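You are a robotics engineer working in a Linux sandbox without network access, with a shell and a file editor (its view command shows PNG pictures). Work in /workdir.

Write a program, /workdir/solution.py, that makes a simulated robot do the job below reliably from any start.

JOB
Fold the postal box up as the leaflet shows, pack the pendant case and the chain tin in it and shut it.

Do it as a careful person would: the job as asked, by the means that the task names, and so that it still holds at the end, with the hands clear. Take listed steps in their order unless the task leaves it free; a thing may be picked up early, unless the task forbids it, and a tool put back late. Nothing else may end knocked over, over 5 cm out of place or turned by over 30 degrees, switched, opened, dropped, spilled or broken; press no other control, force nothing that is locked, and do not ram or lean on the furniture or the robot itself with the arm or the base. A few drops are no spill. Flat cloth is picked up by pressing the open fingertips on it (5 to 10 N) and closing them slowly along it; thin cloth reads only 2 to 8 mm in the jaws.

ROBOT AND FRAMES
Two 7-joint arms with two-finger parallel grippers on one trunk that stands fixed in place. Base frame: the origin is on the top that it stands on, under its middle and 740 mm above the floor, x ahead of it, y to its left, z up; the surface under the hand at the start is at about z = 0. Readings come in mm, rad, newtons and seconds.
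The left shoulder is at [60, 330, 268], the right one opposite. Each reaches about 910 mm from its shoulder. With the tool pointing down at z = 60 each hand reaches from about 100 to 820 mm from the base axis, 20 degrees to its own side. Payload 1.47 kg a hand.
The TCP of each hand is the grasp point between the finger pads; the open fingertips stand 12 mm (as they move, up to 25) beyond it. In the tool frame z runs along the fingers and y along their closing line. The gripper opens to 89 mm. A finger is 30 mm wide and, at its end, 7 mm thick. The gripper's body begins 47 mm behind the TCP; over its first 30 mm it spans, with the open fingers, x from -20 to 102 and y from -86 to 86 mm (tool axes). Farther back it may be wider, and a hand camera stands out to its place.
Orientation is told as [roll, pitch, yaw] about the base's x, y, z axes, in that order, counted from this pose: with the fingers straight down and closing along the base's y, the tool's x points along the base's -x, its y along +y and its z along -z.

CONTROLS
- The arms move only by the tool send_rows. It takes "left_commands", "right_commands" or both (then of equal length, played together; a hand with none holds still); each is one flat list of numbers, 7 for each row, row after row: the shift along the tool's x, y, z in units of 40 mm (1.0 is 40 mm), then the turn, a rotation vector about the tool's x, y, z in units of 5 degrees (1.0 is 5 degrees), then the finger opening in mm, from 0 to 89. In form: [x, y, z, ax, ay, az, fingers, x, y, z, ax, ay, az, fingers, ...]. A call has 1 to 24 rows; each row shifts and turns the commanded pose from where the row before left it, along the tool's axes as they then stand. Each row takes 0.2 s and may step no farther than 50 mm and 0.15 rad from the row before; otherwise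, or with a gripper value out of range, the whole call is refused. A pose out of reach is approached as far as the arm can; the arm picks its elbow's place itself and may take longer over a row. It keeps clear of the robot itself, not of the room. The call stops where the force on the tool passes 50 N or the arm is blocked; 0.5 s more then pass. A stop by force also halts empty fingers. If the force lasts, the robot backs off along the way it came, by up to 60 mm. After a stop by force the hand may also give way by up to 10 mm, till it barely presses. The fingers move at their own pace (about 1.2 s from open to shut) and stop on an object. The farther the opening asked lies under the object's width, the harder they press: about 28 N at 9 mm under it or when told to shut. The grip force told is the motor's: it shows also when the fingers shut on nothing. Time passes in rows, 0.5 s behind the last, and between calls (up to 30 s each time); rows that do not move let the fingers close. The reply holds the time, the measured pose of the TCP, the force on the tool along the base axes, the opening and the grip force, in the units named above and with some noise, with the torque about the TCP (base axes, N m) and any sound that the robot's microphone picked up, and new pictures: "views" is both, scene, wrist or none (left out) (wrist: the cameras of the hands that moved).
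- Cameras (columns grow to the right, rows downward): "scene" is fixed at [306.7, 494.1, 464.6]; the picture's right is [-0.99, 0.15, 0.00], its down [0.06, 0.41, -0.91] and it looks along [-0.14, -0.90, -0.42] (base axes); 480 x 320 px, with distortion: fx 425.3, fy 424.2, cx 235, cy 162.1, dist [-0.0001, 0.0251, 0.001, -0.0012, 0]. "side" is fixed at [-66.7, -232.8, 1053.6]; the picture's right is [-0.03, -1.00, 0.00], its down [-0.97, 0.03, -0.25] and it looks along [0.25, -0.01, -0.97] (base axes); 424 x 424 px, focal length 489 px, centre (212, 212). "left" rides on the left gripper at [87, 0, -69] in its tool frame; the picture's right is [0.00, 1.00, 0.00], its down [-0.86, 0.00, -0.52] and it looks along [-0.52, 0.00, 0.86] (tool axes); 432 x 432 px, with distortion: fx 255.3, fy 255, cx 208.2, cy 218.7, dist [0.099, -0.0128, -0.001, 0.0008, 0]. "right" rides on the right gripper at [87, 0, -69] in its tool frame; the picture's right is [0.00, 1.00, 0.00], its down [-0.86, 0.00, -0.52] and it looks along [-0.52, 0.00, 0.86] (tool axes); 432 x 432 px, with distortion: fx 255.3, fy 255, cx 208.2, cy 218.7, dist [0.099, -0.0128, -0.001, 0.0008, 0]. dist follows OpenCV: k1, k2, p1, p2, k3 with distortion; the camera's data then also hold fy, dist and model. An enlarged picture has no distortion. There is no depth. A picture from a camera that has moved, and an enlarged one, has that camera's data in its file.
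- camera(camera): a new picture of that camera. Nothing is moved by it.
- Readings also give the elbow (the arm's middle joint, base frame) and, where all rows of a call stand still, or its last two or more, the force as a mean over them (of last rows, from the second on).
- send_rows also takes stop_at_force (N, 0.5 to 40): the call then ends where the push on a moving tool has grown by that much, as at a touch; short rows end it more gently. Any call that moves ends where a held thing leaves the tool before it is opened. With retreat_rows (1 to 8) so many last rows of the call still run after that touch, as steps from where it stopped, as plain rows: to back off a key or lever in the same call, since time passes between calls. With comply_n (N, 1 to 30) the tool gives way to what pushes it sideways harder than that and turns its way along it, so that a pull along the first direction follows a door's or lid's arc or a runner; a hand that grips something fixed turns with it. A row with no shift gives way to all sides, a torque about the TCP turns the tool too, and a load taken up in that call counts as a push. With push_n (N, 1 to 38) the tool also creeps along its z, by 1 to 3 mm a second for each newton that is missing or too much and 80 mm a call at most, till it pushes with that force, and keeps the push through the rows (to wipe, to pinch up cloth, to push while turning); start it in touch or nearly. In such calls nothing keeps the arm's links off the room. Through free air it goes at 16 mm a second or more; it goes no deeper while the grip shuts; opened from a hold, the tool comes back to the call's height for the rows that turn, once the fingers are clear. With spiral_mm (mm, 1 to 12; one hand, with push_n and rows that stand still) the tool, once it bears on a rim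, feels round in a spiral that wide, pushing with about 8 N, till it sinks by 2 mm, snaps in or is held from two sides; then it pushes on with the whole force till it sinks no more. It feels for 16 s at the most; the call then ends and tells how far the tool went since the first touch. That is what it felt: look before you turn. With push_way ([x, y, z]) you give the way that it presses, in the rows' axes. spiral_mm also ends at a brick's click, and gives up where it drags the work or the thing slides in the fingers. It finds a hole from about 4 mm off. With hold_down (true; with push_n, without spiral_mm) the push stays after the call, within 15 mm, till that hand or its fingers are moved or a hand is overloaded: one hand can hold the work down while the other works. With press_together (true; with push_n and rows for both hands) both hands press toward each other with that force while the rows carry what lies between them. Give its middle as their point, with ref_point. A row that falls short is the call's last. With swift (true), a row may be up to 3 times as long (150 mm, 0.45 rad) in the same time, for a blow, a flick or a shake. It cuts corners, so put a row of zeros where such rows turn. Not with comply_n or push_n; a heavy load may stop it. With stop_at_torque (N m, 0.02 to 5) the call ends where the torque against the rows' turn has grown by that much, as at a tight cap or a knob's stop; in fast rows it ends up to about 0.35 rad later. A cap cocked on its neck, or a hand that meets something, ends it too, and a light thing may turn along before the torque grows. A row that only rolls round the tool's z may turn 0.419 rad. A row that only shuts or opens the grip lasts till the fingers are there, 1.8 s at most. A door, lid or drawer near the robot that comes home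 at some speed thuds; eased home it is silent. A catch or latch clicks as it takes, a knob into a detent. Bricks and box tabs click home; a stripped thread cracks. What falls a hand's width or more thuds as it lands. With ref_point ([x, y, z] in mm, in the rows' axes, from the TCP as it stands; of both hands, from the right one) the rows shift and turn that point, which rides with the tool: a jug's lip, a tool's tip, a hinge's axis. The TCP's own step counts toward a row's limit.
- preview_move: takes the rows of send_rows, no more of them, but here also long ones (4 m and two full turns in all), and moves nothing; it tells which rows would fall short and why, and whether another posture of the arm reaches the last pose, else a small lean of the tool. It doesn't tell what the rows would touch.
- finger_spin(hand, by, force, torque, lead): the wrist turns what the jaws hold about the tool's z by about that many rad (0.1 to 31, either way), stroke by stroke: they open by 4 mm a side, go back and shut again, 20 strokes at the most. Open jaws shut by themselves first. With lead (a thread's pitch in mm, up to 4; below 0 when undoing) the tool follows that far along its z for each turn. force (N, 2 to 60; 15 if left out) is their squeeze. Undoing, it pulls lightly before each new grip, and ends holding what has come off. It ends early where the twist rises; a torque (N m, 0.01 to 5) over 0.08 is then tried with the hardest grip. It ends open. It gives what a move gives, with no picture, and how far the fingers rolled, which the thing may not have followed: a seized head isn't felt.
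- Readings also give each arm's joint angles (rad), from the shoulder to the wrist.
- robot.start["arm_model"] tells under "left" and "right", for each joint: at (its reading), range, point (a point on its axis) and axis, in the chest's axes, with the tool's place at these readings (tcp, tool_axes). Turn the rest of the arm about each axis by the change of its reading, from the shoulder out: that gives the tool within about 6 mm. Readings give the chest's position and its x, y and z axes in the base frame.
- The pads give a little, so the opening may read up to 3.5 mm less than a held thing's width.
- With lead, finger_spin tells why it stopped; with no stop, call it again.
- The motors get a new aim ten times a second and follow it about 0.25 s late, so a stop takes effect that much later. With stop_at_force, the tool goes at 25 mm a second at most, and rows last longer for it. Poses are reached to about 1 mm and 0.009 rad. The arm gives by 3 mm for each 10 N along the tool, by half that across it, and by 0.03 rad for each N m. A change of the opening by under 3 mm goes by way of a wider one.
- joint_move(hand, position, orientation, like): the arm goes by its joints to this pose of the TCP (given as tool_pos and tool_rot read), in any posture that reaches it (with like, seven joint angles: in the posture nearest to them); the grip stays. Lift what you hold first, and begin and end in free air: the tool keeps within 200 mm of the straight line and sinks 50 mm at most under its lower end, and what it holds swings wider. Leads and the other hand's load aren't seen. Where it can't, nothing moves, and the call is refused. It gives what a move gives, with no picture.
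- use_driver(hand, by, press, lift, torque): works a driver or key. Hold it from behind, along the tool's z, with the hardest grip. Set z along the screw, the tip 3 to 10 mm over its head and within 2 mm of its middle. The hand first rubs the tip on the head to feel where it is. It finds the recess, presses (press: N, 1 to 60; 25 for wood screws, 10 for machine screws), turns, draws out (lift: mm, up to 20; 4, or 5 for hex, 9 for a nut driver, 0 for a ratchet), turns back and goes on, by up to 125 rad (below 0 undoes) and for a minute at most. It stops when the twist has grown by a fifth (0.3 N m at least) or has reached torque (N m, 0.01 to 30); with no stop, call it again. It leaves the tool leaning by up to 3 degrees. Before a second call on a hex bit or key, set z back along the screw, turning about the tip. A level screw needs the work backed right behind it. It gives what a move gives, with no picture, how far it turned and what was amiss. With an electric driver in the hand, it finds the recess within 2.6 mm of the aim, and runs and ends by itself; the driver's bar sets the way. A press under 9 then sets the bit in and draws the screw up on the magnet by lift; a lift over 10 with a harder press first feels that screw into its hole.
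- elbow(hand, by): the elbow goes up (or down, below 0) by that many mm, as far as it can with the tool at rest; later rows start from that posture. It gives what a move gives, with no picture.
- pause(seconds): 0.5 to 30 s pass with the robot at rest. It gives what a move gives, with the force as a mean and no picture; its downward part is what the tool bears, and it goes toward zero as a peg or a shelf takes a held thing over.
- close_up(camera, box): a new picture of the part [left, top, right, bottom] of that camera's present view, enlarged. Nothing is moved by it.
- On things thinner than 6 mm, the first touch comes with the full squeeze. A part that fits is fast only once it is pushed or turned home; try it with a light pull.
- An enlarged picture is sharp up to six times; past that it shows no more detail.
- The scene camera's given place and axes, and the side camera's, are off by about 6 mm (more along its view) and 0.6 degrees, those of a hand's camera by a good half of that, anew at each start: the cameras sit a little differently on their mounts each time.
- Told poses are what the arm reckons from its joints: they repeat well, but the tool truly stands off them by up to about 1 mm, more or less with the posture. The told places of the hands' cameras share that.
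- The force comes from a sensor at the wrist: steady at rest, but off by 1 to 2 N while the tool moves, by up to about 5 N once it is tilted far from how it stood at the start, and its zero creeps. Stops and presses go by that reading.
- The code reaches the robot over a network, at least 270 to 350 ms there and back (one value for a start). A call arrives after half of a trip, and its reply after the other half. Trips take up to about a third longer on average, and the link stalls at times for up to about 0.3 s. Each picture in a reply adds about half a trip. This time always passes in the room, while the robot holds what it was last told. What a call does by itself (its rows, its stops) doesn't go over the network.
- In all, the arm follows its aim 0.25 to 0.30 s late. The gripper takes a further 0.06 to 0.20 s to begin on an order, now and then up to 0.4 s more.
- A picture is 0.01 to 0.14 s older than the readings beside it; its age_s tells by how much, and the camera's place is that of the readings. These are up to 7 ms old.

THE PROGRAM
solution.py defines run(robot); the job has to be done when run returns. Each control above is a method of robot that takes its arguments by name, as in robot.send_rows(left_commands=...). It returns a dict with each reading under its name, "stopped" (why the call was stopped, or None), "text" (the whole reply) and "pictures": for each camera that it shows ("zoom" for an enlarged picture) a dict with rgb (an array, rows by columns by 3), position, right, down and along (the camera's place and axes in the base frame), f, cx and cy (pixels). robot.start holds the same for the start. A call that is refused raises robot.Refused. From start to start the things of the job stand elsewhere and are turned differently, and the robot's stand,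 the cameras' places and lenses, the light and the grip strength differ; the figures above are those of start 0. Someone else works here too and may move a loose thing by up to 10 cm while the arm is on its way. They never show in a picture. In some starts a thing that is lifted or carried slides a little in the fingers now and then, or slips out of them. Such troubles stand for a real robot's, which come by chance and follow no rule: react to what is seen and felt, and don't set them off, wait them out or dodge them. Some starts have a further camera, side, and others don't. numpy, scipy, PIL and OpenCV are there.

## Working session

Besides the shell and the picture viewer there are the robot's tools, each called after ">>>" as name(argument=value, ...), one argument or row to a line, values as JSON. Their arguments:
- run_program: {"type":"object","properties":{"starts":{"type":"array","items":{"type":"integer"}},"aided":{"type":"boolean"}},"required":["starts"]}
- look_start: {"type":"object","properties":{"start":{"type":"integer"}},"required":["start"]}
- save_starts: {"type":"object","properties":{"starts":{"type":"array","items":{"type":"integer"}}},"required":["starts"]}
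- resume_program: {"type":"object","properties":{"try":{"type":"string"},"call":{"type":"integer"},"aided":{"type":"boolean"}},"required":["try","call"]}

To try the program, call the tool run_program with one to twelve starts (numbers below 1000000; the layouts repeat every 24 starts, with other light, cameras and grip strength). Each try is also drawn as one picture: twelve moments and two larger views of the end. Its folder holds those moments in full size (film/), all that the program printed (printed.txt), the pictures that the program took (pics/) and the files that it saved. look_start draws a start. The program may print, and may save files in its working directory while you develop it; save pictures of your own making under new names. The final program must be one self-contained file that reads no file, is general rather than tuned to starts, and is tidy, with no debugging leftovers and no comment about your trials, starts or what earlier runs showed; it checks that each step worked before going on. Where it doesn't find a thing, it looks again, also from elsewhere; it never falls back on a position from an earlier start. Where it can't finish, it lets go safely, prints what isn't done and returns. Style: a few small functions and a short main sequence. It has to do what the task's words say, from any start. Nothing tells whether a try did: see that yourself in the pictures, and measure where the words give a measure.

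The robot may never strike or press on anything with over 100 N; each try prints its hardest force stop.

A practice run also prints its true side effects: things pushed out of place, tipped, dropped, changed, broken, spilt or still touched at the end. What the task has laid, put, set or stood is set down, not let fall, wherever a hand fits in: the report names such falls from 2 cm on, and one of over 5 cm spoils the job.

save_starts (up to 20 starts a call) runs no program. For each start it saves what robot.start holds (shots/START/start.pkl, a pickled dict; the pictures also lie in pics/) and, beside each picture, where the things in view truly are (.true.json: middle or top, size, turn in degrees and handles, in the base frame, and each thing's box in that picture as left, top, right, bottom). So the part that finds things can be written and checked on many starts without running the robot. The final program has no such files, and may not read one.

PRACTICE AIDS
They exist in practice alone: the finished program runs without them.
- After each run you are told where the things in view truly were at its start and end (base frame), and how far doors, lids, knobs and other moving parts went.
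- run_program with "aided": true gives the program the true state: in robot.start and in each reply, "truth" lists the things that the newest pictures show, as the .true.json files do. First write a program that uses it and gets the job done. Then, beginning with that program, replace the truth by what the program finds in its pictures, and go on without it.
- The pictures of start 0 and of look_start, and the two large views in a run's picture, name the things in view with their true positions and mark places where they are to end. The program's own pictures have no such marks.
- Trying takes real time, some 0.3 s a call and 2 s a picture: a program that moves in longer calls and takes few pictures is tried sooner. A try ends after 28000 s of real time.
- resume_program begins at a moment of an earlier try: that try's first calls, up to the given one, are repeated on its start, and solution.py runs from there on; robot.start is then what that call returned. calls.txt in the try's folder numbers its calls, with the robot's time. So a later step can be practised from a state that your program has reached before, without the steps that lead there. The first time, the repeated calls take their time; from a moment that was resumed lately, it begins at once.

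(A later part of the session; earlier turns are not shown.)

```bash
cd /workdir; cat src/1_arm.py src/2_box.py src/3_see.py
```

```text
"""Folds a postal box, packs the pendant case and the chain tin in it, and shuts it.

The hand cameras map the table and follow the box. Each fold is written once, in the frame of the
box, and is first sketched against the map to choose the hands and a place where both have room.
Lengths are in mm and forces in N; angles are in degrees, except those of the joints.
"""
import copy
import heapq
from collections import namedtuple
from functools import lru_cache, partial
from itertools import product

import cv2
import numpy as np
from scipy import ndimage, sparse
from scipy.sparse.csgraph import dijkstra
from scipy.spatial.transform import Rotation

HANDS = ("left", "right")
OTHER = {"left": "right", "right": "left"}
UP = np.array([0.0, 0.0, 1.0])


class Failure(Exception):
    """The job cannot go on."""


class Upset(Exception):
    """A step met something unforeseen and has to begin anew."""


# ---------------------------------------------------------------- geometry

def sin(angle):
    return np.sin(np.radians(angle))


def cos(angle):
    return np.cos(np.radians(angle))


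def heading(angle):
    """Level unit vector at this angle from x."""
    return np.array([cos(angle), sin(angle), 0.0])


def unit(vectors):
    return vectors / np.maximum(np.linalg.norm(vectors, axis=-1, keepdims=True), 1e-9)


def turn(axis, angle):
    """Rotation matrices about one axis by one or many angles."""
    cross = np.cross(np.eye(3), axis)
    angle = np.asarray(angle, float)[..., None, None]
    return np.eye(3) + sin(angle) * cross + (1 - cos(angle)) * (cross @ cross)


def to_base(place, points):
    """Points of a frame at place (x, y, yaw) in the base frame; either may be many."""
    place = np.asarray(place, float)
    shift = place * [1, 1, 0]
    return points @ np.swapaxes(turn(UP, place[..., 2]), -1, -2) + shift[..., None, :]


def tool(camera, lean=0.0, toward=0.0):
    """Axes of a tool that points down, camera to one heading, its body leaning toward another."""
    upright = np.stack([heading(camera), heading(camera - 90), -UP], axis=1)
    return turn(heading(toward + 90), lean) @ upright


def tip_length(grip):
    """How far the fingertips stand beyond the TCP at this opening."""
    return np.interp(grip, [0, 20, 30, 45, 60, 70, 80, 89], [24.6, 25.4, 25, 23.8, 21, 18.8, 15.8, 12.4])


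class Pose(namedtuple("Pose", "tip axes grip load", defaults=(0.0, (0.0, 0.0, 0.0)))):
    """Where the fingertips are, the tool's axes, the opening, and the force that the tool bears."""

    @property
    def tcp(self):
        return self.tip - self.axes[..., 2] * tip_length(self.grip)

    def moved(self, shift):
        return self._replace(tip=self.tip + shift, load=np.zeros(3))

    def bearing(self, load):
        return self._replace(load=np.asarray(load, float))

    def opened(self, grip):
        shift = self.axes[..., 2] * (tip_length(grip) - tip_length(self.grip))
        return self._replace(tip=self.tip + shift, grip=grip)

    def seen_from(self, place):
        """This pose of a frame at place (one or many) in the base frame."""
        spin = turn(UP, np.asarray(place, float)[..., 2])
        tip = to_base(place, np.asarray(self.tip, float)[None])[..., 0, :]
        return Pose(tip, spin @ self.axes, self.grip, spin @ self.load)


# ---------------------------------------------------------------- kinematics

SHOULDER = {"left": np.array([60.0, 330.0, 268.0]), "right": np.array([60.0, -330.0, 268.0])}
SENSE = {"left": np.array([-1, 1, -1, 1, -1, 1, -1]), "right": np.ones(7)}
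LINKS = np.array([[0, 0, 0], [0, 0, 293], [52.5, 0, 0], [-77.5, 0, 342.5], [0, 0, 0], [-76, 0, 97], [0, 0, 150]])
JOINT_AXES = np.eye(3)[[2, 1, 2, 1, 2, 1, 2]]
JOINT_GIVE = np.array([0.5, 0.9, 1.5, 1.1, 0.8, 1.6, 0.0]) * 1e-6
TOOL_FLIP = np.diag([-1.0, -1.0, 1.0])
TOOL_DOWN = np.diag([-1.0, 1.0, -1.0])

# Balls that cover the arm: link, centre (mirrored in y) and radius.
ARM_BALLS = [(0, 0, 62, -5, 54), (1, 0, 60, 70, 52), (1, 0, 0, 150, 52), (2, 0, 0, -80, 50), (2, 48, 46, -5, 50),
             (3, -40, 52, 50, 45), (3, -72, 22, 105, 45), (3, -77, 0, 160, 43), (4, 0, 0, -125, 43),
             (4, 0, 22, -70, 40), (4, 0, 40, -8, 45), (5, -35, 0, 0, 47), (5, -76, 0, 0, 44), (5, -76, 0, 50, 43)]
ARM_BALLS = np.array(sorted({(k, x, side * y, z, r) for k, x, y, z, r in ARM_BALLS for side in (1, -1)}))
ARM_PARTS = len(ARM_BALLS)
UPPER_ARM = int((ARM_BALLS[:, 0] < 2).sum())


def hand_balls(grip):
    """Balls that cover the gripper and its camera, in the tool frame."""
    half, tip = grip / 2, tip_length(grip)
    pairs = [(0, half + 2, tip - 15, 16), (0, half + 10, tip - 42, 18), (0, max(33, half + 22), -40, 21),
             (11, 27, -70, 28), (-11, 27, -70, 28)]
    singles = [(0, 0, -105, 42), (0, 0, -140, 42), (-38, 0, -100, 23), (58, 0, -102, 18), (91, 0, -80, 26)]
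    return np.array([(x, side * y, z, r) for x, y, z, r in pairs for side in (1, -1)] + singles)


def hand_at(pose):
    balls = hand_balls(pose.grip)
    return pose.tcp + balls[:, :3] @ pose.axes.T, balls[:, 3]


def link_frames(hand, joints):
    """Origin and axes of each link, and last of the tool, for one or many postures."""
    angles = np.degrees(joints) * SENSE[hand]
    origin, axes, frames = np.broadcast_to(SHOULDER[hand], angles.shape[:-1] + (3,)), np.eye(3), []
    for k in range(7):
        axes = axes @ turn(JOINT_AXES[k], angles[..., k])
        frames.append((origin, axes))
        origin = origin + axes @ LINKS[k]
    return frames + [(origin, axes @ TOOL_FLIP)]


def body(hand, joints, grip):
    """Centres and radii of the balls that cover an arm and its hand."""
    groups = [ARM_BALLS[ARM_BALLS[:, 0] == k, 1:] for k in range(7)] + [hand_balls(grip)]
    centres = [origin[..., None, :] + balls[:, :3] @ np.swapaxes(axes, -1, -2)
               for (origin, axes), balls in zip(link_frames(hand, joints), groups)]
    return np.concatenate(centres, axis=-2), np.concatenate(groups)[:, 3]


def gaps_between(one, other):
    """Gap between each ball of one body and each of another."""
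    (a, a_size), (b, b_size) = one, other
    square = (a * a).sum(-1)[..., None] + (b * b).sum(-1)[..., None, :] - 2 * a @ np.swapaxes(b, -1, -2)
    return np.sqrt(np.maximum(square, 0)) - a_size[:, None] - b_size


def solve(hand, pose):
    """Joints that reach a pose (one or many) with the elbow up, and how many rad they have to spare."""
    upper, lower = np.hypot(52.5, 293), np.hypot(77.5, 342.5)
    along = pose.axes[..., 2]
    hub = pose.tcp - 247 * along - SHOULDER[hand]
    forearm = unit(hub * [1, 1, 0])
    for _ in range(10):
        offset = unit(forearm - along * (forearm * along).sum(-1, keepdims=True))
        x, y, z = np.moveaxis(hub - 76 * offset, -1, 0)
        stretch = (x * x + y * y + z * z - upper ** 2 - lower ** 2) / (2 * upper * lower)
        bend = np.arccos(np.clip(stretch, -1, 1))
        q1 = np.arctan2(y, x)
        q2 = np.arctan2(np.hypot(x, y), z) - np.arctan2(lower * np.sin(bend), upper + lower * np.cos(bend)) - 0.1773
        q4 = bend + 0.3998
        forearm = np.stack([np.sin(q2 + q4) * np.cos(q1), np.sin(q2 + q4) * np.sin(q1), np.cos(q2 + q4)], -1)
    elbow_axis = np.stack([-np.sin(q1), np.cos(q1), 0 * q1], -1)
    wrist_axis = unit(np.cross(forearm, along))
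    q5 = np.arctan2((np.cross(elbow_axis, wrist_axis) * forearm).sum(-1), (elbow_axis * wrist_axis).sum(-1))
    q6 = np.arccos(np.clip((forearm * along).sum(-1), -1, 1))
    q7 = np.arctan2(-(pose.axes[..., 0] * wrist_axis).sum(-1), (pose.axes[..., 0] * offset).sum(-1))
    settled = np.where((offset * np.cross(along, wrist_axis)).sum(-1) > 0.9998, 1, -1)
    spare = np.min([2.4 - abs(q1), 3.1 - q4, bend - 0.4, 1.7 - abs(q5), q6 - 0.27, 2.85 - abs(q7), settled], axis=0)
    return np.stack([q1, q2, 0 * q1, q4, q5, q6, q7], -1) * SENSE[hand], spare


def compliance(hand, joints):
    """How many mm the fingertips give for each N."""
    *frames, (tcp, axes) = link_frames(hand, joints)
    tip = tcp + 25 * axes[:, 2]
    arms = np.array([np.cross(frame @ axis, tip - origin) for (origin, frame), axis in zip(frames, JOINT_AXES)])
    return 0.12 * np.eye(3) + 0.16 * np.outer(axes[:, 2], axes[:, 2]) + arms.T * JOINT_GIVE @ arms
# ---------------------------------------------------------------- the box

# The box frame stands under the middle of the floor, x to the right side and y toward the lid.
# A panel hangs on its parent by a crease that lies `start` from that middle toward the heading `out`.
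Panel = namedtuple("Panel", "parent out start outline")
CARD = 3.0
WALL_TOP = 54.6


def mirrored(half):
    return half + [(-x, y) for x, y in half[::-1]]


def cut_out():
    """The panels of the flat blank, each after its parent."""
    panels = {
        "floor": Panel(None, 0, 0, mirrored([(86.5, -71.6), (86.5, 71.6)])),
        "front wall": Panel("floor", -90, 71.6, mirrored([(88, -71.6), (88, -123.2)])),
        "wall top": Panel("front wall", -90, 123.2, mirrored([(84, -123.2), (84, -130)])),
        "inner wall": Panel("wall top", -90, 130, mirrored([(84, -130), (81.5, -179)])),
        "back wall": Panel("floor", 90, 71.6, mirrored([(86.5, 71.6), (86.5, 122.6)])),
        "lid": Panel("back wall", 90, 122.6, mirrored([(82.5, 122.6), (82.5, 255.7)])),
        "flap": Panel("lid", 90, 255.7, mirrored([(77.5, 255.7), (65.5, 298.5)])),
    }
    side = np.array([(86.5, -68.5), (138, -68.5), (138, 68.5), (86.5, 68.5)])
    ear = np.array([(89.8, 68.3), (136, 68.3), (136, 107), (126, 127), (89.8, 127)])
    wing = np.array([(82, 128), (98, 135), (112, 152), (125, 174), (125, 231), (82, 247.5)])
    for name, across, out in (("right", 1, 0), ("left", -1, 180)):
        panels[f"{name} side"] = Panel("floor", out, 86.5, side * [across, 1])
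        panels[f"{name} front ear"] = Panel(f"{name} side", -90, 68.3, ear * [across, -1])
        panels[f"{name} back ear"] = Panel(f"{name} side", 90, 68.3, ear * [across, 1])
        panels[f"{name} wing"] = Panel("lid", out, 82, wing * [across, 1])
    return panels


PANELS = cut_out()


def fold(angles):
    """For each panel, the rotation and shift that take it from the flat blank to these fold angles."""
    moves = {None: (np.eye(3), np.zeros(3))}
    for name, panel in PANELS.items():
        spin, shift = moves[panel.parent]
        own = turn(heading(panel.out - 90), angles.get(name, 0.0))
        crease = heading(panel.out) * panel.start + UP * CARD / 2
        moves[name] = spin @ own, shift + spin @ (crease - own @ crease)
    return moves


@lru_cache(None)
def flat_rim(name, spacing):
    """Corners of a flat panel in its mid plane, and points along its rim with their directions."""
    corners = np.array([(x, y, CARD / 2) for x, y in PANELS[name].outline])
    points, directions = [], []
    for start, end in zip(corners, np.roll(corners, -1, axis=0)):
        count = int(np.ceil(np.linalg.norm(end - start) / spacing))
        points += [start + (end - start) * (k + 0.5) / count for k in range(count)]
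        directions += [unit(end - start)] * count
    return corners, np.array(points), np.array(directions)


def shape(angles, spacing=8):
    """The folded box: corners by panel, and rim points with their directions and panel normals."""
    moves, corners, points, directions, normals = fold(angles), [], [], [], []
    for name in PANELS:
        (spin, shift), (flat_corners, rim, along) = moves[name], flat_rim(name, spacing)
        corners.append(flat_corners @ spin.T + shift)
        points.append(rim @ spin.T + shift)
        directions.append(along @ spin.T)
        normals.append(np.tile(spin[:, 2], (len(rim), 1)))
    return corners, np.vstack(points), np.vstack(directions), np.vstack(normals)


def box_points(angles):
    """A few hundred points that outline the folded box."""
    corners, rim, _, _ = shape(angles, 30)
    return np.vstack(corners + [rim])
# ---------------------------------------------------------------- pictures

def chroma(rgb):
    """Log of red over green, log of blue over green, and log of green."""
    red, green, blue = np.moveaxis(np.log(cv2.GaussianBlur(rgb, (0, 0), 1.0) + 1), -1, 0)
    return np.stack([red - green, blue - green, green], axis=-1)


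def table_colour(pictures):
    """The colour that one camera gives to the green table."""
    colours = np.vstack([chroma(p["rgb"].astype(np.float32))[::3, ::3].reshape(-1, 3) for p in pictures])
    colours = colours[colours[:, 2] > 3.9]
    greenness = -colours[:, :2].mean(axis=1)
    return np.median(colours[greenness > np.percentile(greenness, 92) - 0.03], axis=0)


class View:
    """A picture without distortion, sorted by colour against the table's green."""

    def __init__(self, camera, picture, table, mount):
        self.camera, self.mount = camera, mount
        self.lens = np.array([[picture["f"], 0, picture["cx"]], [0, picture.get("fy", picture["f"]), picture["cy"]], [0, 0, 1]])
        self.position = np.array(picture["position"], float)
        self.axes = np.stack([picture[key] for key in ("right", "down", "along")], axis=1)
        rgb = cv2.undistort(picture["rgb"].astype(np.float32), self.lens, np.array(picture.get("dist", [0.0] * 5), float))
        red, blue, light = np.moveaxis(chroma(rgb) - [table[0], table[1], 0], -1, 0)
        self.seen = ndimage.binary_erosion(rgb.max(axis=-1) > 0, iterations=3)
        burnt = rgb[..., 0] > 240
        self.table = self.seen & (abs(red) < 0.07) & (abs(blue) < 0.07) & (light > 3.1) & ~burnt
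        light = light - (np.median(light[self.table]) if self.table.sum() > 3000 else table[2])
        self.card = self.seen & (red > 0.11) & ((abs(red - blue - 0.27) < 0.1) & (light > -0.4) | burnt)
        self.wood = self.seen & (abs(red - blue - 0.52) < 0.14) & (light > -0.4)
        self.white = self.seen & (red > 0.06) & (red - blue < 0.2) & (light > 0.35) & ~burnt
        self.black = self.seen & (red > 0.06) & (blue > 0.085) & (light < 0.15)
        self.dark = ndimage.binary_closing(self.black | self.seen & (light < -0.5) & ~self.table, iterations=3)
        self.bright = ndimage.binary_closing(self.seen & (red > 0.06) & (light > 0.1) & ~self.wood, iterations=4)
        self.gaudy = self.seen & (red - blue > 1.0) & (light > -0.5)
        self.grey = self.seen & (light > -0.4) & (blue < 0.09)
        self.warmth = cv2.GaussianBlur(rgb[..., 0] * np.exp(-table[0]) - rgb[..., 1], (0, 0), 0.7).astype(np.float32)

    def placed(self, mount=None):
        """Position and axes of the camera with its mount's error (mm and degrees) taken out."""
        mount = self.mount if mount is None else mount
        return self.position + self.axes @ mount[:3], self.axes @ Rotation.from_rotvec(np.radians(mount[3:])).as_matrix()

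    def project(self, points, mount=None):
        position, axes = self.placed(mount)
        local = (points - position) @ axes
        return local[..., :2] / np.maximum(local[..., 2:], 10) * np.diag(self.lens)[:2] + self.lens[:2, 2]

    def on_level(self, pixels, height):
        """Where the rays through these pixels meet a level plane."""
        position, axes = self.placed()
        rays = np.c_[pixels, np.ones(len(pixels))] @ np.linalg.inv(self.lens).T @ axes.T
        return position + rays * (height - position[2]) / np.minimum(rays[:, 2:], -1e-3)


def sample(image, pixels):
    """The image at these pixels, 0 outside it."""
    pixels = np.clip(pixels, -9, 9999).astype(np.float32)
    return cv2.remap(image.astype(np.float32), pixels[..., 0], pixels[..., 1], cv2.INTER_LINEAR)


def silhouette(view, place, corners):
    mask = np.zeros(view.table.shape, np.uint8)
    for panel in corners:
        cv2.fillPoly(mask, [np.round(view.project(to_base(place, panel)) * 16).astype(np.int32)], 1, shift=4)
    return mask


def outline(view, place, angles):
    """The rim points on the box's outline in a view: their numbers, pixels and outward directions,
    half the card's thickness there in pixels, and the pixels to a mm."""
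    corners, points, directions, normals = shape(angles)
    pixels, ahead, face = (view.project(to_base(place, points + step)) for step in (0, directions, normals * CARD / 2))
    outward = unit(ahead - pixels)[:, ::-1] * [1, -1]
    covered = sample(silhouette(view, place, corners), pixels[:, None] + outward[:, None] * np.c_[[-5, -2.5, 2.5, 5]])
    outward *= np.sign(covered[:, 1] - covered[:, 2])[:, None]
    chosen = np.flatnonzero(abs(covered @ [1, 1, -1, -1]) > 1.7)
    half = abs(((face - pixels) * outward).sum(axis=1))
    scale = view.lens[0, 0] / np.linalg.norm(to_base(place, points) - view.position, axis=1)
    return chosen, pixels[chosen], outward[chosen], half[chosen], scale[chosen]


def find_edges(view, place, angles, reach):
    """Rim points that show against the table: their numbers, the pixels where the card's mid plane
    ends in the picture, and the outward directions there. Looks `reach` mm to either side."""
    chosen, pixels, outward, half, scale = outline(view, place, angles)
    if len(chosen) == 0:
        return chosen, pixels, outward
    steps = np.arange(-int(reach * scale.max()) - 6, int(reach * scale.max()) + 7)
    line = pixels[:, None] + outward[:, None] * (half[:, None] + steps)[..., None]
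    warmth = sample(view.warmth, line)
    fall = warmth[:, 2:-4] - warmth[:, 4:-2]
    allowed = sample(view.card, line)[:, :-6] * sample(view.table, line)[:, 6:] > 0.3
    allowed &= abs(steps[3:-3]) <= reach * scale[:, None] + 1
    best = np.argmax((fall * allowed / (1 + abs(steps[3:-3]) / 20))[:, 1:-1], axis=1) + 1
    before, peak, after = (fall[np.arange(len(best)), best + k] for k in (-1, 0, 1))
    found = allowed[np.arange(len(best)), best] & (peak > 4) & (peak >= np.maximum(before, after))
    offset = steps[best + 3] + 0.5 * (after - before) / np.maximum(2 * peak - before - after, 1e-3)
    return chosen[found], (pixels + outward * offset[:, None])[found], outward[found]


def agreement(views, place, angles):
    """How many points of the box's outline the views bear out, and how many they speak against."""
    good = bad = 0
    for view in views:
        chosen, pixels, outward, half, scale = outline(view, place, angles)
        if len(chosen):
            across = pixels[:, None] + outward[:, None] * (half[:, None] + (2 + 2 * scale[:, None]) * [-1, 1])[..., None]
            card, table = sample(view.card, across) > 0.5, sample(view.table, across) > 0.5
            good, bad = good + (card[:, 0] & table[:, 1]).sum(), bad + (table[:, 0] | card.all(axis=1)).sum()
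    return good, bad


def gauge(views, place, angles, name):
    """The angle of one fold that puts the least table inside the box's outline and the least card outside it."""

    def misfit(angle):
        corners = shape({**angles, name: angle})[0]
        return sum(np.where(silhouette(view, place, corners), view.table, view.card).sum() for view in views)

    trials = [angles.get(name, 0), *range(-70 if "ear" in name else 0, 101, 10)]
    return min(trials, key=lambda angle: misfit(angle) + 6 * abs(angle - trials[0]))


class Tracker:
    """Fits the box to the hand cameras' views, and learns the errors of their mounts on the way."""

    def __init__(self):
        self.mounts = np.zeros(12)
        self.certainty = np.diag(np.tile([2.2, 2.2, 5.0, 0.3, 0.3, 0.3], 2) ** -2.0)

    def mount(self, camera):
        return self.mounts.reshape(2, 6)[HANDS.index(camera)] if camera in HANDS else np.zeros(6)

    @staticmethod
    def residuals(state, angles, loose, views, edges):
        points = to_base(state[12:15], shape({**angles, **dict(zip(loose, state[15:]))})[1])
        mounts = dict(zip(HANDS, state[:12].reshape(2, 6)))
        return np.concatenate([((view.project(points[chosen], mounts[view.camera]) - pixels) * outward).sum(axis=1)
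                               for view, (chosen, pixels, outward) in zip(views, edges)])

    def fit(self, views, place, angles, loose=(), reaches=(16, 10, 6, 3, 3), learn=False):
        """The place, the angles (those in `loose` may change) and how far off the place may be."""
        prior = np.r_[self.mounts, place, [angles.get(name, 0.0) for name in loose]]
        weight = np.diag(np.r_[np.zeros(12), np.r_[40, 40, 15, [12.0] * len(loose)] ** -2.0])
        weight[:12, :12] = self.certainty
        state = prior.copy()
        for reach in reaches:
            now = {**angles, **dict(zip(loose, state[15:]))}
            for view in views:
                view.mount = state[:12].reshape(2, 6)[HANDS.index(view.camera)].copy()
            edges = [find_edges(view, state[12:15], now, reach) for view in views]
            errors = self.residuals(state, angles, loose, views, edges)
            slopes = np.array([self.residuals(state + 0.1 * step, angles, loose, views, edges) - errors
                               for step in np.eye(len(state))]).T / 0.1
            change = np.zeros(len(state))
            for width in (reach, reach / 2, reach / 4):
                trust = 0.15 / (1 + ((errors + slopes @ change) / width) ** 2) ** 2
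                total = weight + slopes.T * trust @ slopes
                change = np.linalg.solve(total, weight @ (prior - state) - slopes.T * trust @ errors)
            state += change
        spread = np.linalg.inv(total)
        if learn:
            self.mounts[:], self.certainty = state[:12], np.linalg.inv(spread[:12, :12])
        doubt = np.sqrt(np.diag(spread)[12:15] @ [1, 1, 4])
        return state[12:15], {**angles, **dict(zip(loose, state[15:]))}, doubt
```

```bash
cd /workdir; cat src/4_room.py src/5_steps.py
```

```text
# ---------------------------------------------------------------- the room

CELL = 4.0
CORNER = np.array([-400.0, -900.0])
GRID = np.stack(np.meshgrid(np.arange(290) * CELL + CORNER[0], np.arange(450) * CELL + CORNER[1], 0, indexing="ij"), -1)[:, :, 0]
# The robot's own columns and camera pole, as rods with two ends and a radius.
FIXTURES = np.array([(60, 330, 0, 60, 330, 270, 62), (60, -330, 0, 60, -330, 270, 62), (0, 0, 0, 0, 0, 50, 54),
                     (-100, 0, 90, 48, 0, 90, 40), (0, 0, 110, -138, 0, 690, 26)], float)
BOARD = np.array([(-50, -95, 9), (50, -95, 9), (50, 95, 9), (-50, 95, 9)], float)
SHELF_EDGE, SHELF_HEIGHT = 415.0, 600.0


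def cells(points):
    index = np.clip(np.round((points[..., :2] - CORNER) / CELL).astype(int), 0, np.array(GRID.shape[:2]) - 1)
    return index[..., 0], index[..., 1]


def footprint(polygons, place):
    mask = np.zeros(GRID.shape[:2], np.uint8)
    for polygon in polygons:
        cv2.fillPoly(mask, [np.stack(cells(to_base(place, polygon))[::-1], -1).astype(np.int32)], 1)
    return mask > 0


def distance_from(mask):
    """For each cell, how far it lies outside the mask; negative inside it."""
    if not mask.any():
        return np.full(mask.shape, 999.0)
    return CELL * np.where(mask, 0.5 - ndimage.distance_transform_edt(mask), ndimage.distance_transform_edt(~mask) - 0.5)


def votes(views, kind, height=0.0):
    """For each cell, how many views show this kind of colour at this height."""
    total = np.zeros(GRID.shape[:2])
    for view in views:
        points = GRID + UP * height
        near = np.linalg.norm(points - view.position, axis=-1) < 2.7 * (view.position[2] - height)
        total += near * (sample(getattr(view, kind), view.project(points)) > 0.5)
    return total


def search(evidence, polygons, yaws, rim=0, allowed=True):
    """The place at which these polygons cover the most evidence, and the mean evidence there,
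    less that of a rim so many cells wide round them. Only the allowed cells count as places."""
    best = (None, -np.inf)
    half = int(max(np.linalg.norm(polygon[:, :2], axis=1).max() for polygon in polygons) / CELL) + rim + 2
    for yaw in yaws:
        inside = np.zeros((2 * half + 1,) * 2, np.uint8)
        for polygon in polygons:
            cv2.fillPoly(inside, [np.round(to_base((0, 0, yaw), polygon)[:, 1::-1] / CELL + half).astype(np.int32)], 1)
        pattern = inside / inside.sum()
        if rim:
            away = ndimage.distance_transform_edt(inside == 0)
            around = (away > 1.5) & (away <= rim + 1)
            pattern -= around / around.sum()
        score = cv2.filter2D(evidence.astype(np.float32), -1, pattern, borderType=cv2.BORDER_CONSTANT) * allowed
        if score.max() > best[1]:
            best = np.r_[GRID[np.unravel_index(score.argmax(), score.shape)][:2], yaw], score.max()
    return best


def search_box(views, angles, yaws):
    """A rough place of the box anywhere on the table, or None."""
    evidence = np.where(votes(views, "table") > 0, -1.0, np.minimum(votes(views, "card") - 0.5 * votes(views, "white"), 2) / 2)
    place, score = search(evidence, [panel for panel in shape(angles)[0] if panel[:, 2].max() < 30], yaws, rim=8 if angles else 0)
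    return place if score > 0.3 else None


def search_board(views):
    """The place of the wooden board that the things lie on, or None."""
    evidence = np.where(votes(views, "table", 9) > 0, -1.0, np.minimum(votes(views, "wood", 9), 1))
    place, score = search(evidence, [BOARD], range(0, 180, 3))
    return place if score > 0.25 else None


# A thing shows as a patch of one shade, whose middle lies at about one level whether it is on the board or not.
Thing = namedtuple("Thing", "name width shade level outline yaws slot")
THINGS = [Thing("pendant case", 54, "dark", 15, np.array([37 * heading(a) for a in range(45, 360, 90)]), range(0, 90, 3), 1),
          Thing("chain tin", 49, "bright", 24, np.array([23 * heading(a) for a in range(0, 360, 15)]), [0], -1)]


def search_thing(views, thing, allowed):
    """The place of a thing among the allowed cells, as the view that shows it best has it, or None."""
    bare = votes(views, "table", thing.level) + votes(views, "wood", thing.level) > 0
    allowed = allowed & ~ndimage.binary_erosion(bare, iterations=2)
    place, score = max((search(votes([view], thing.shade, thing.level), [thing.outline], thing.yaws, 4, allowed) for view in views),
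                       key=lambda found: found[1])
    return place if score > 0.84 else None


def fixture_gap(points):
    gap = np.inf
    for rod in FIXTURES:
        span, offset = rod[3:6] - rod[:3], points - rod[:3]
        offset -= np.clip(offset @ span / (span @ span), 0, 1)[..., None] * span
        gap = np.minimum(gap, np.sqrt((offset * offset).sum(-1)) - rod[6])
    return gap


class Room:
    """Where the table bears, and how far each place is from what stands on or around it."""

    def __init__(self, views, box_cover, board):
        table = (votes(views, "table") > 0) | ndimage.binary_dilation(box_cover, iterations=3) & (votes(views, "card") > 0)
        table |= fixture_gap(GRID) < 45
        on_board = footprint([BOARD], board) if board is not None else np.zeros_like(table)
        table = ndimage.binary_closing(table | ndimage.binary_dilation(on_board, iterations=4), iterations=2)
        drop = ~table & (votes(views, "black") > votes(views, "grey"))
        abreast, x = table[abs(GRID[:, 0, 0] - 80) < 60].mean(axis=0) > 0.5, GRID[..., 0]
        beyond = abreast & (np.cumsum(table[::-1], axis=0)[::-1] == 0)
        drop |= beyond & (drop[beyond].mean() > 0.4)
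        behind_robot = (fixture_gap(GRID) < 140) & (-150 < x) & (x < 60) & (votes(views, "gaudy") == 0)
        free = table | drop | behind_robot | ndimage.binary_dilation(box_cover, iterations=2)
        patches, count = ndimage.label(~ndimage.binary_closing(free, iterations=2))
        large = (patches > 0) & (np.bincount(patches.ravel(), minlength=count + 1)[patches] * CELL ** 2 > 220 ** 2)
        self.support = -distance_from(table)
        self.fixed = [(80.0, distance_from((patches > 0) & ~large)), (280.0, distance_from(large)),
                      (999.0, distance_from(large & ~(abreast & (x < 60))))]
        self.loose = [(30.0, distance_from(on_board))]

    def with_loose(self, *obstacles):
        """This room with other loose things in it, each given as a height and a mask."""
        room = copy.copy(self)
        room.loose = [(height, distance_from(mask)) for height, mask in obstacles]
        return room

    def things_gap(self, points):
        index, gap = cells(points), np.inf
        for height, away in self.fixed + self.loose:
            beside, over = away[index], points[..., 2] - height
            gap = np.minimum(gap, np.where((beside > 0) & (over > 0), np.hypot(beside, over), np.maximum(beside, over)))
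        return gap

    def arm_gap(self, hand, balls):
        """Least gap between an arm (in one or many postures) and the room."""
        centres, radii = balls[0][..., UPPER_ARM:, :], balls[1][UPPER_ARM:]
        shelf = np.hypot(np.maximum(SHELF_EDGE - centres[..., 0], 0), np.maximum(SHELF_HEIGHT - centres[..., 2], 0))
        shoulder = np.linalg.norm(centres - SHOULDER[OTHER[hand]], axis=-1) - 115
        return (np.min([self.things_gap(centres), fixture_gap(centres), shelf, shoulder], axis=0) - radii).min(axis=-1)

    def box_gap(self, places, angles):
        """Least gap between the box (at one or many places) and the room; flat card slips under the robot."""
        outline = box_points(angles)
        points = to_base(places, outline)
        gap = self.things_gap(points).min(axis=-1)
        if (outline[:, 2] > 5).any():
            gap = np.minimum(gap, fixture_gap(points[..., outline[:, 2] > 5, :]).min(axis=-1))
        return gap

    def bearing(self, places, points):
        """How far inside the table's edge the outermost of these points of the box frame lies."""
        return self.support[cells(to_base(places, np.array(points, float)))].min(axis=-1)
# ---------------------------------------------------------------- the steps, in the frame of the box

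HOVER = 115.0
PAD = 15.5
# The outer profile of a finger: thickness against distance from its end.
FINGER = np.array([(0, 0), (3, 0), (6, 3), (13, 10), (13, 40)], float)
SIDE_NAME = {1: "right", -1: "left"}


def above(pose, height=HOVER):
    return pose.moved(UP * (height - pose.tip[2]))


def on_card(spot, axes, height=CARD):
    """Shut fingers whose lowest edge rests on a level surface."""
    return Pose(np.r_[spot[:2], height + abs(axes[2, 0]) * 15 + abs(axes[2, 1]) * 3.5], axes)


def hold(hand, pose, load):
    hand.move([above(pose)])
    hand.move([pose.moved(UP * 8)], step=25)
    hand.tare()
    hand.move([pose, pose.bearing(load)], step=4)
    hand.press(load)


def let_go(hand, pose):
    hand.move([pose.moved(UP), pose.moved(UP * 12)], step=8)
    hand.move([pose.moved(UP * 12 - pose.axes[:, 2] * 100)])


def hold_behind(hand, crease, out, distance, lean, toward, camera):
    """Presses the blank down in line with a fold; the headings count from the one away from the fold."""
    pose = on_card(crease - heading(out) * distance, tool(out + 180 + camera, lean, out + 180 + toward))
    hold(hand, pose, UP * 32 - heading(out) * 4)
    return pose


def lift_edge(hand, crease, out, width, preload, angle):
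    """Raises a panel, unless it is up already, by the friction of a fingertip pressed against its edge.
    Returns the pose function of that fingertip: distance from the crease, and height."""
    outward = heading(out)

    def at(distance, height):
        return Pose(crease + outward * (distance + PAD) + UP * height, tool(out))

    hand.move([at(width + 8, HOVER)])
    hand.move([at(width + 8, 10)], step=25)
    hand.tare()
    hand.move([at(width + 8, 0).bearing(UP * 5)], step=4)
    tip, force = hand.feel()
    table = tip[2] - (force[2] < 1.5)
    load = UP * 2.5 + outward * preload
    hand.move([at(width + 4, table).bearing(UP * 2.5), at(width, table).bearing(UP * 2.5 + outward * 1.5),
               at(width, table).bearing(load)], step=4)
    extra = hand.press(load)
    error = (hand.feel()[0] - at(width, table).tip) @ outward
    if error > 7:
        raise Upset("the fingertip met something short of the edge")
    way = []
    if error > -7:
        for a in np.linspace(0, angle, 9)[1:]:
            radial, tangent = outward * cos(a) + UP * sin(a), UP * cos(a) - outward * sin(a)
            pose = at(width * cos(a) + 1.5 * sin(a), table + width * sin(a)).moved(extra)
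            way.append(pose.bearing(radial * preload - tangent * 210 / width))
        crease = crease + outward * error
        way += [at(width * cos(angle) + 7, width * sin(angle) - 4), at(width + 6, width * sin(angle) - 12)]
    hand.move(way or [at(width + 6, 3)], step=max(6, width / 10))
    return at


def stand_up(hand, crease, out, width):
    """Lifts a short panel, gets under it and pushes it upright."""
    at, outward = lift_edge(hand, crease, out, width, 11, 38), heading(out)
    hand.move([at(width + 6, 3), at(width - 1, 3).bearing(outward * 7), at(width * 0.92, 12).bearing(outward * 7),
               at(width * 0.75, 21).bearing(outward * 5), at(width * 0.4, 25), at(0, 26)], step=6)
    return at


def overfold(hand, at, out, radius, angle, last_load):
    """Bends an upright panel on, so that it springs back to upright."""
    arc = [at(radius * cos(a) - 1.5 * sin(a), 1.5 + radius * sin(a) - 1.5 * cos(a)) for a in np.r_[125:angle:15, angle]]
    hand.move([pose.bearing(heading(out) * 2 + UP * 2) for pose in arc[:-1]] + [arc[-1].bearing(last_load)], step=6)


def fold_side(work, aid, side, along, **holding):
    out = 90 - 90 * side
    crease = np.array([86.5 * side, along, 0])
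    held = hold_behind(aid, crease, out, **holding)
    at = stand_up(work, crease, out, 51.5)
    overfold(work, at, out, 38, 151, heading(out) * 4 + UP * 12)
    work.wait(9)
    work.move([at(30, 26), at(30, HOVER)], step=15)
    let_go(aid, held)


def pinch(hand, pose, opening):
    hand.move([above(pose.opened(opening))])
    hand.move([above(pose.opened(opening), 65)])
    hand.move([pose.opened(opening)], step=12)
    hand.grip(0)


def unpinch(hand, pose, opening):
    hand.grip(opening)
    hand.move([above(pose.opened(opening))], step=25)


def fold_ear(work, aid, side, end, lean, camera):
    """One hand pinches the side while the other sweeps its ear round, nearly flat against it."""
    held = Pose(np.array([86.5 * side, (22 * sin(lean) / cos(lean) - 46) * end, 30]), tool(-90 * end, lean, -90 * end))
    axes = tool(90 * end + camera, 8, 90 * end)

    def behind(angle, gap=0):
        ear = np.array([-side * sin(angle), end * cos(angle), 0])
        ahead = np.array([-side * cos(angle), -end * sin(angle), 0])
        back = gap + 1.5 + 13 * abs(ahead @ axes[:, 1]) + PAD * abs(ahead @ axes[:, 0])
        return Pose(np.array([86.5 * side, 68.3 * end, 16]) + 38 * ear - back * ahead, axes)

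    pinch(aid, held, 50)
    work.move([above(behind(-42, 5))])
    work.move([above(behind(-42, 5), 65)])
    work.move([behind(-42, 5)], step=12)
    work.move([behind(a) for a in np.r_[-30:170:15, 170]], step=7)
    work.move([behind(a) for a in range(150, 45, -15)], step=12)
    work.move([above(behind(60))], step=25)
    unpinch(aid, held, 50)


def raise_front(work, aid, flip, slant, lean, camera):
    """The far edge is lifted a little; then the pad of a slanting finger gets under the wall and stands it up."""
    crease, outward = np.array([0, -71.6, 0]), heading(-90)

    def at(distance, height, part=1.0):
        tip = crease + outward * (distance - 38 * cos(slant)) + UP * (height + 38 * sin(slant))
        return Pose(tip, tool(-90 + (flip + 90) * part, slant * part, -90), 76)

    def under(angle):
        radial, tangent = outward * cos(angle) + UP * sin(angle), UP * cos(angle) - outward * sin(angle)
        ramp = max(90 - slant, angle)
        spot = 53 * radial - 1.5 * tangent + UP * 1.5 - 10 * (outward * cos(ramp) + UP * sin(ramp))
        return at(spot @ outward, spot[2]).bearing(radial * 2 - tangent * 5)

    held = hold_behind(aid, crease, -90, 107.6, lean, 0, camera)
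    lift_edge(work, crease, -90, 107.4, 8, 42)
    work.move([at(150, 70, 1 / 3), at(135, 70, 2 / 3), at(118, 60)])
    work.move([at(118, 5)], step=20)
    work.move([at(60, 4)] + [under(angle) for angle in (15, 25, 35, 45, 55, 70, 80, 89)], step=6)
    away = under(55).moved(-110 * under(55).axes[:, 2])
    work.move([under(70).moved(0), under(55).moved(0), away], step=15)
    let_go(aid, held)


def roll_front(work, aid, flip, lean, camera):
    """Open fingers roll the inner wall over the ears, pinch the double wall and press its tabs home."""

    def at(inward, height, tilt, grip):
        tip = np.array([0, -71.6 + inward - grip / 2 * cos(tilt), height - grip / 2 * sin(tilt)])
        return Pose(tip, tool(flip, tilt, -90), grip)

    def along(angle):
        return np.array([-cos(angle), sin(angle)])

    def touching(wall, bend, distance):
        normal = along(wall + bend + 90)
        profile = FINGER @ [[cos(25), sin(25)], [-sin(25), cos(25)]]
        spot = [0, 1.5] + 51.6 * along(wall) + 6.8 * along(wall + 0.7 * bend) + distance * along(wall + bend) - 1.5 * normal
        return at(*(spot - profile[np.argmax(profile @ normal)]), 25, 50)

    held = hold_behind(aid, np.array([0, -71.6, 0]), -90, 107.6, lean, 0, camera)
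    work.move([above(at(-112, 60, 25, 50), 150)])
    work.move([at(-112, 60, 25, 50)], step=25)
    roll = (45, 15, 34), (58, 18, 34), (70, 22, 34), (80, 28, 34), (84, 42, 37), (82, 58, 40), (81, 74, 41), (80, 90, 41)
    work.move([touching(*angles) for angles in roll] + [at(37, 52, 20, 48), at(35, 40, 14, 44)], step=5, swing=2.3)
    nearer = held.moved([0, -29, 0])
    aid.move([held.moved(UP * 5), nearer.moved(UP * 5), nearer], step=10)
    aid.move([nearer.bearing(UP * 28)], step=4)
    aid.press(UP * 28)
    work.move([at(31, 30, 9, 37), at(28, 20, 4, 33), at(27, 10, 0, 29), at(21, 12, 0, 23), at(15, 14, 0, 17)], step=5, swing=2.3)
    wall = Pose(np.array([0, -68.2, 15]), tool(flip))
    work.move([wall, wall])
    work.grip(0)
    work.check_width(12, 6)
    let_go(aid, nearer)
    work.move([wall.moved(-2 * UP).bearing(UP * 12)], step=4)
    work.grip(30)
    work.move([above(wall.opened(30), 75)], step=25)
    top = Pose(np.array([0, -66, WALL_TOP]), tool(flip))
    work.grip(0)
    work.move([top.moved(UP * 7)])
    work.move([top, top.bearing(UP * 28)], step=2.5)
    work.move([top.moved(UP * 2), above(top)], step=15)


def fold_wing(work, aid, side, **holding):
    out = 90 - 90 * side
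    crease = np.array([82 * side, 202, 0])
    held = hold_behind(aid, crease, out, **holding)
    at = stand_up(work, crease, out, 43)
    overfold(work, at, out, 33, 168, heading(out) + UP * 4)
    work.wait(2)
    work.move([at(-10, 35), at(25, 35), at(25, HOVER)], step=15)
    let_go(aid, held)


def fold_flap(work, aid, **holding):
    """The flap is bent only to upright: what springs back of it keeps the lid shut."""
    crease = np.array([0, 255.7, 0])
    held = hold_behind(aid, crease, 90, **holding)
    at = stand_up(work, crease, 90, 42.8)
    work.move([at(35, 26), at(35, HOVER)], step=15)
    let_go(aid, held)


def front_edge(inward, height, lean):
    """Shut fingers that lean out over the front wall, given by their inner edge."""
    axes = tool(-90, lean, -90)
    return Pose(np.array([0, inward, height]) + PAD * axes[:, 0], axes)


def raise_back(work, aid, side, **holding):
    """Swings the back wall up by a wing of the lid, pulling a little so that the lid stays in line with it."""

    def wing(angle, grip, back=0):
        axes = tool(90, 30 - angle * 0.8, 90)
        radial, tangent = np.array([0, cos(angle), sin(angle)]), np.array([0, -sin(angle), cos(angle)])
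        tip = np.array([82 * side, 71.6, 1.5]) + 131 * radial + PAD * tangent - back * axes[:, 2]
        return Pose(tip, axes, grip, -2.5 * (radial + tangent) * (grip == 0))

    held = hold_behind(aid, np.array([0, 71.6, 0]), 90, **holding)
    work.move([above(wing(0, 36, 55))])
    work.move([wing(0, 36, 55)])
    work.move([wing(0, 36)], step=10)
    work.grip(0)
    work.check_width(4, 2.5)
    work.move([wing(a, 0) for a in range(5, 76, 5)], step=10)
    work.move([wing(a, 0).moved(0) for a in (65, 55, 42)], step=15)
    work.grip(36)
    work.move([wing(42, 36, 90)], step=20)
    let_go(aid, held)


def shut_lid(work, aid, flip):
    """One hand brings the lid over and straddles the back corner; the other tucks the flap in."""
    back_crease, lid_crease = np.array([71.6, 1.5]), np.array([71.6, 52.6])

    def at(spot, lean):
        return Pose(np.array([0, spot[0] + 40 * cos(lean), spot[1] - 40 * sin(lean)]), tool(flip, lean, 90), 80)

    def under(crease, distance, angle):
        normal = np.array([sin(angle), -cos(angle)])
        profile = FINGER[:4] @ [[-cos(38), sin(38)], [sin(38), cos(38)]]
        touching = profile[3 if angle < 60 else np.argmin(profile @ normal)]
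        return at(crease + distance * heading(angle)[:2] + 1.5 * normal - touching, 38)

    def lid(ajar, load=(0, 0, 0)):
        lean = min(38, ajar + 15)
        spot = 73.6 - 80 * cos(lean)
        return at((spot, 52.6 + (1.5 + (71.6 - spot) * sin(ajar)) / cos(ajar)), lean).bearing(load)

    def flap(ajar, bend, distance, lean, load=(0, 0, 0)):
        a, b = 180 - ajar, 180 - ajar + bend
        spot = lid_crease + 133.1 * heading(a)[:2] + distance * heading(b)[:2] + 1.5 * heading(b - 90)[:2]
        return front_edge(*spot, lean).bearing(load)

    held = front_edge(-68.2 + 31 * cos(35), WALL_TOP + 31 * sin(35), 35)
    hold(aid, held, [0, -1, 22])
    work.move([above(under(back_crease, 250, 30), 215)])
    work.move([under(back_crease, *spot) for spot in ((250, 30), (195, 27), (171, 30))], step=15)
    work.move([under(back_crease, *spot) for spot in ((171, 42), (170, 55), (168, 68), (167, 82))]
              + [under(lid_crease, *spot) for spot in ((113, 97), (106, 112))], step=10)
    work.move([under(lid_crease, 97, 127), under(lid_crease, 88, 137)], step=6)
    aid.move([held, held.moved(UP * 4), front_edge(-115, 80, 35), front_edge(-120, 125, 35)], step=10)
    work.move([lid(32, (0, 1, 2)), lid(25, (0, 1, 2))], step=5)
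    aid.move([flap(25, 25, 36, 35)], step=10)
    aid.move([flap(25, 45, 34, 35), flap(25, 62, 33, 33, (0, -1, 1)), flap(25, 80, 33, 28, (0, -3, 1))], step=5)
    tuck = (0, -3, 0)
    work.move([lid(24, (0, 2, 1))], step=4, partner=[flap(24, 95, 33, 22, tuck), flap(24, 108, 33, 15, tuck)])
    work.move([lid(19, (0, 2.5, 2))], step=3, partner=[flap(19, 108, 29, 15, tuck)])
    work.move([lid(14, (0, 2.5, 4))], step=3, partner=[flap(14, 104, 17, 15, tuck)])
    work.move([lid(12, (0, 0, 3))], step=4, partner=[front_edge(-80, 70, 15)])
    aid.move([front_edge(-110, HOVER, 15)], step=20)
    work.move([lid(ajar, (0, 1, 5)) for ajar in (8, 4, 2)], step=3)
    work.move([lid(3), at((2, 66), 15), at((20, 130), 15)], step=8)


def press_lid(work, aid, camera):
    """A fingertip that bridges lid and front wall brings the lid down flush."""
    pose = Pose(np.array([0, -60, WALL_TOP]), tool(camera))
    work.move([above(pose)])
    work.move([pose.moved(UP * 22)], step=20)
    work.move([pose, pose.bearing(UP * 16)], step=3)
    work.move([pose.moved(UP * 3), above(pose)], step=15)


def grasp(spot, floor, camera, lean, width):
    """Fingers that hold a thing which lies on this floor."""
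    return on_card(spot, tool(camera, lean, camera), floor + 4)._replace(grip=width)


def pick_up(work, aid, floor, **grasping):
    pose = grasp((0, 0), floor, **grasping)
    wide = pose.opened(pose.grip + 24)
    work.move([above(wide)])
    work.move([wide.moved(UP * 24)], step=20)
    work.lower(wide)
    excess = work.feel()[0][2] - pose.tip[2]
    if excess > 12:
        raise Upset("a finger came down on something")
    work.move([wide.moved(UP * max(excess - 2, 0))])
    work.clasp(pose.grip)
    work.move([above(pose, 80)], step=15)
    work.check_width(pose.grip, 6)


def set_down(work, aid, spot, floor, **grasping):
    """Lowers a held thing till it lies on the floor, and lets it go."""
    pose = grasp(spot, floor, **grasping)
    work.move([above(pose, 85)])
    work.move([pose.moved(UP * 22)], step=15)
    work.lower(pose.moved(-6 * UP))
    work.check_width(pose.grip, 6)
    work.grip(pose.grip + 14)
    work.move([above(pose.opened(pose.grip + 14))], step=20)


def drag(work, aid, pose, places):
    """A fingertip pressed on the flat blank draws it along, though not all the way."""
    hold(work, pose, UP * 8)
    work.move([pose.seen_from(place).bearing(UP * 8) for place in places], step=16)
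    work.move([above(pose.seen_from(places[-1]))], step=20)


def slide(work, aid, pose, places):
    """Takes the box through these places by a wall that stands."""
    pinch(work, pose, 45)
    work.check_width(7, 5.5)
    work.move([pose.moved(UP / 2).seen_from(place) for place in places], step=16, swing=4)
    unpinch(work, pose.seen_from(places[-1]), 45)


# A step has ways to be done, the angles that it leaves, and the least angles that show it done.
Step = namedtuple("Step", "name act options result proof thing", defaults=(None,))
STEEP = [dict(lean=lean, camera=0) for lean in (27, 35)]


def varied(options, **choices):
    return [{**option, **dict(zip(choices, values))} for values in product(*choices.values()) for option in options]


def holds(*distances):
    leans = [dict(lean=lean, toward=toward) for lean, toward in ((20, 0), (0, 0), (22, 45), (22, -45), (25, 85), (25, -85), (32, 0))]
    return varied(leans, distance=distances, camera=(0, 45, -45, 90, -90, 130, -130))


def packing(thing):
    """The step that puts a thing into the box, by the grasps that fit between its walls."""
    spot, walls = (38 * thing.slot, 2), box_points({"left side": 90, "right side": 90, "front wall": 90, "wall top": 90, "inner wall": 90})
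    grasps = varied([dict(width=thing.width)], lean=(0, -15, 12, -28, 20, 26), camera=(0, 180) if len(thing.yaws) > 1 else (0, 180, 30, -30, 150, -150))
    grasps = [way for way in grasps if gaps_between(hand_at(grasp(spot, CARD, **way)), (walls, np.zeros(len(walls)))).min() > 2]
    return Step(thing.name, partial(set_down, spot=spot, floor=CARD), grasps, {}, {}, thing)


SIDES = [Step(f"{name} side", partial(fold_side, side=side), varied(holds(108, 130), along=(0, 35, -35)),
              {f"{name} side": 90, f"{name} front ear": -25, f"{name} back ear": -25}, {f"{name} side": 78}) for side, name in SIDE_NAME.items()]
EARS = [Step(f"{name} {word} ear", partial(fold_ear, side=side, end=end), varied([{}], lean=(15, 25), camera=(0, 30, -30, 60, -60)),
             {f"{name} {word} ear": 85}, {f"{name} {word} ear": 50})
        for side, name in SIDE_NAME.items() for end, word in ((-1, "front"), (1, "back"))]
FRONT = Step("front wall", raise_front, varied(STEEP, flip=(0, -180), slant=(35, 28)), {"front wall": 45, "wall top": 14, "inner wall": 2}, {"front wall": 28})
ROLL = Step("inner wall", roll_front, varied(STEEP, flip=(0, 180)), {"front wall": 90, "wall top": 90, "inner wall": 90},
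            {"front wall": 80, "wall top": 60, "inner wall": 60})
WINGS = [Step(f"{name} wing", partial(fold_wing, side=side), holds(110, 128), {f"{name} wing": 90}, {f"{name} wing": 78})
         for side, name in SIDE_NAME.items()]
FLAP = Step("flap", fold_flap, holds(80, 100), {"flap": 45}, {"flap": 28})
BACK = Step("back wall", raise_back, varied(holds(62, 82), side=(1, -1)), {"back wall": 29}, {"back wall": 18})
SHUT = Step("lid", shut_lid, varied([{}], flip=(0, 180)), {"back wall": 90, "lid": 88, "flap": 90}, {"back wall": 80, "lid": 75, "flap": 75})
FLUSH = Step("lid's edge", press_lid, varied([{}], camera=(-90, 90, -60, -120, 60, 120)), {"lid": 90}, {"lid": 84})
STAGES = [SIDES, EARS, [FRONT], [ROLL], WINGS + [FLAP], [BACK], [packing(thing) for thing in THINGS], [SHUT], [FLUSH]]
```

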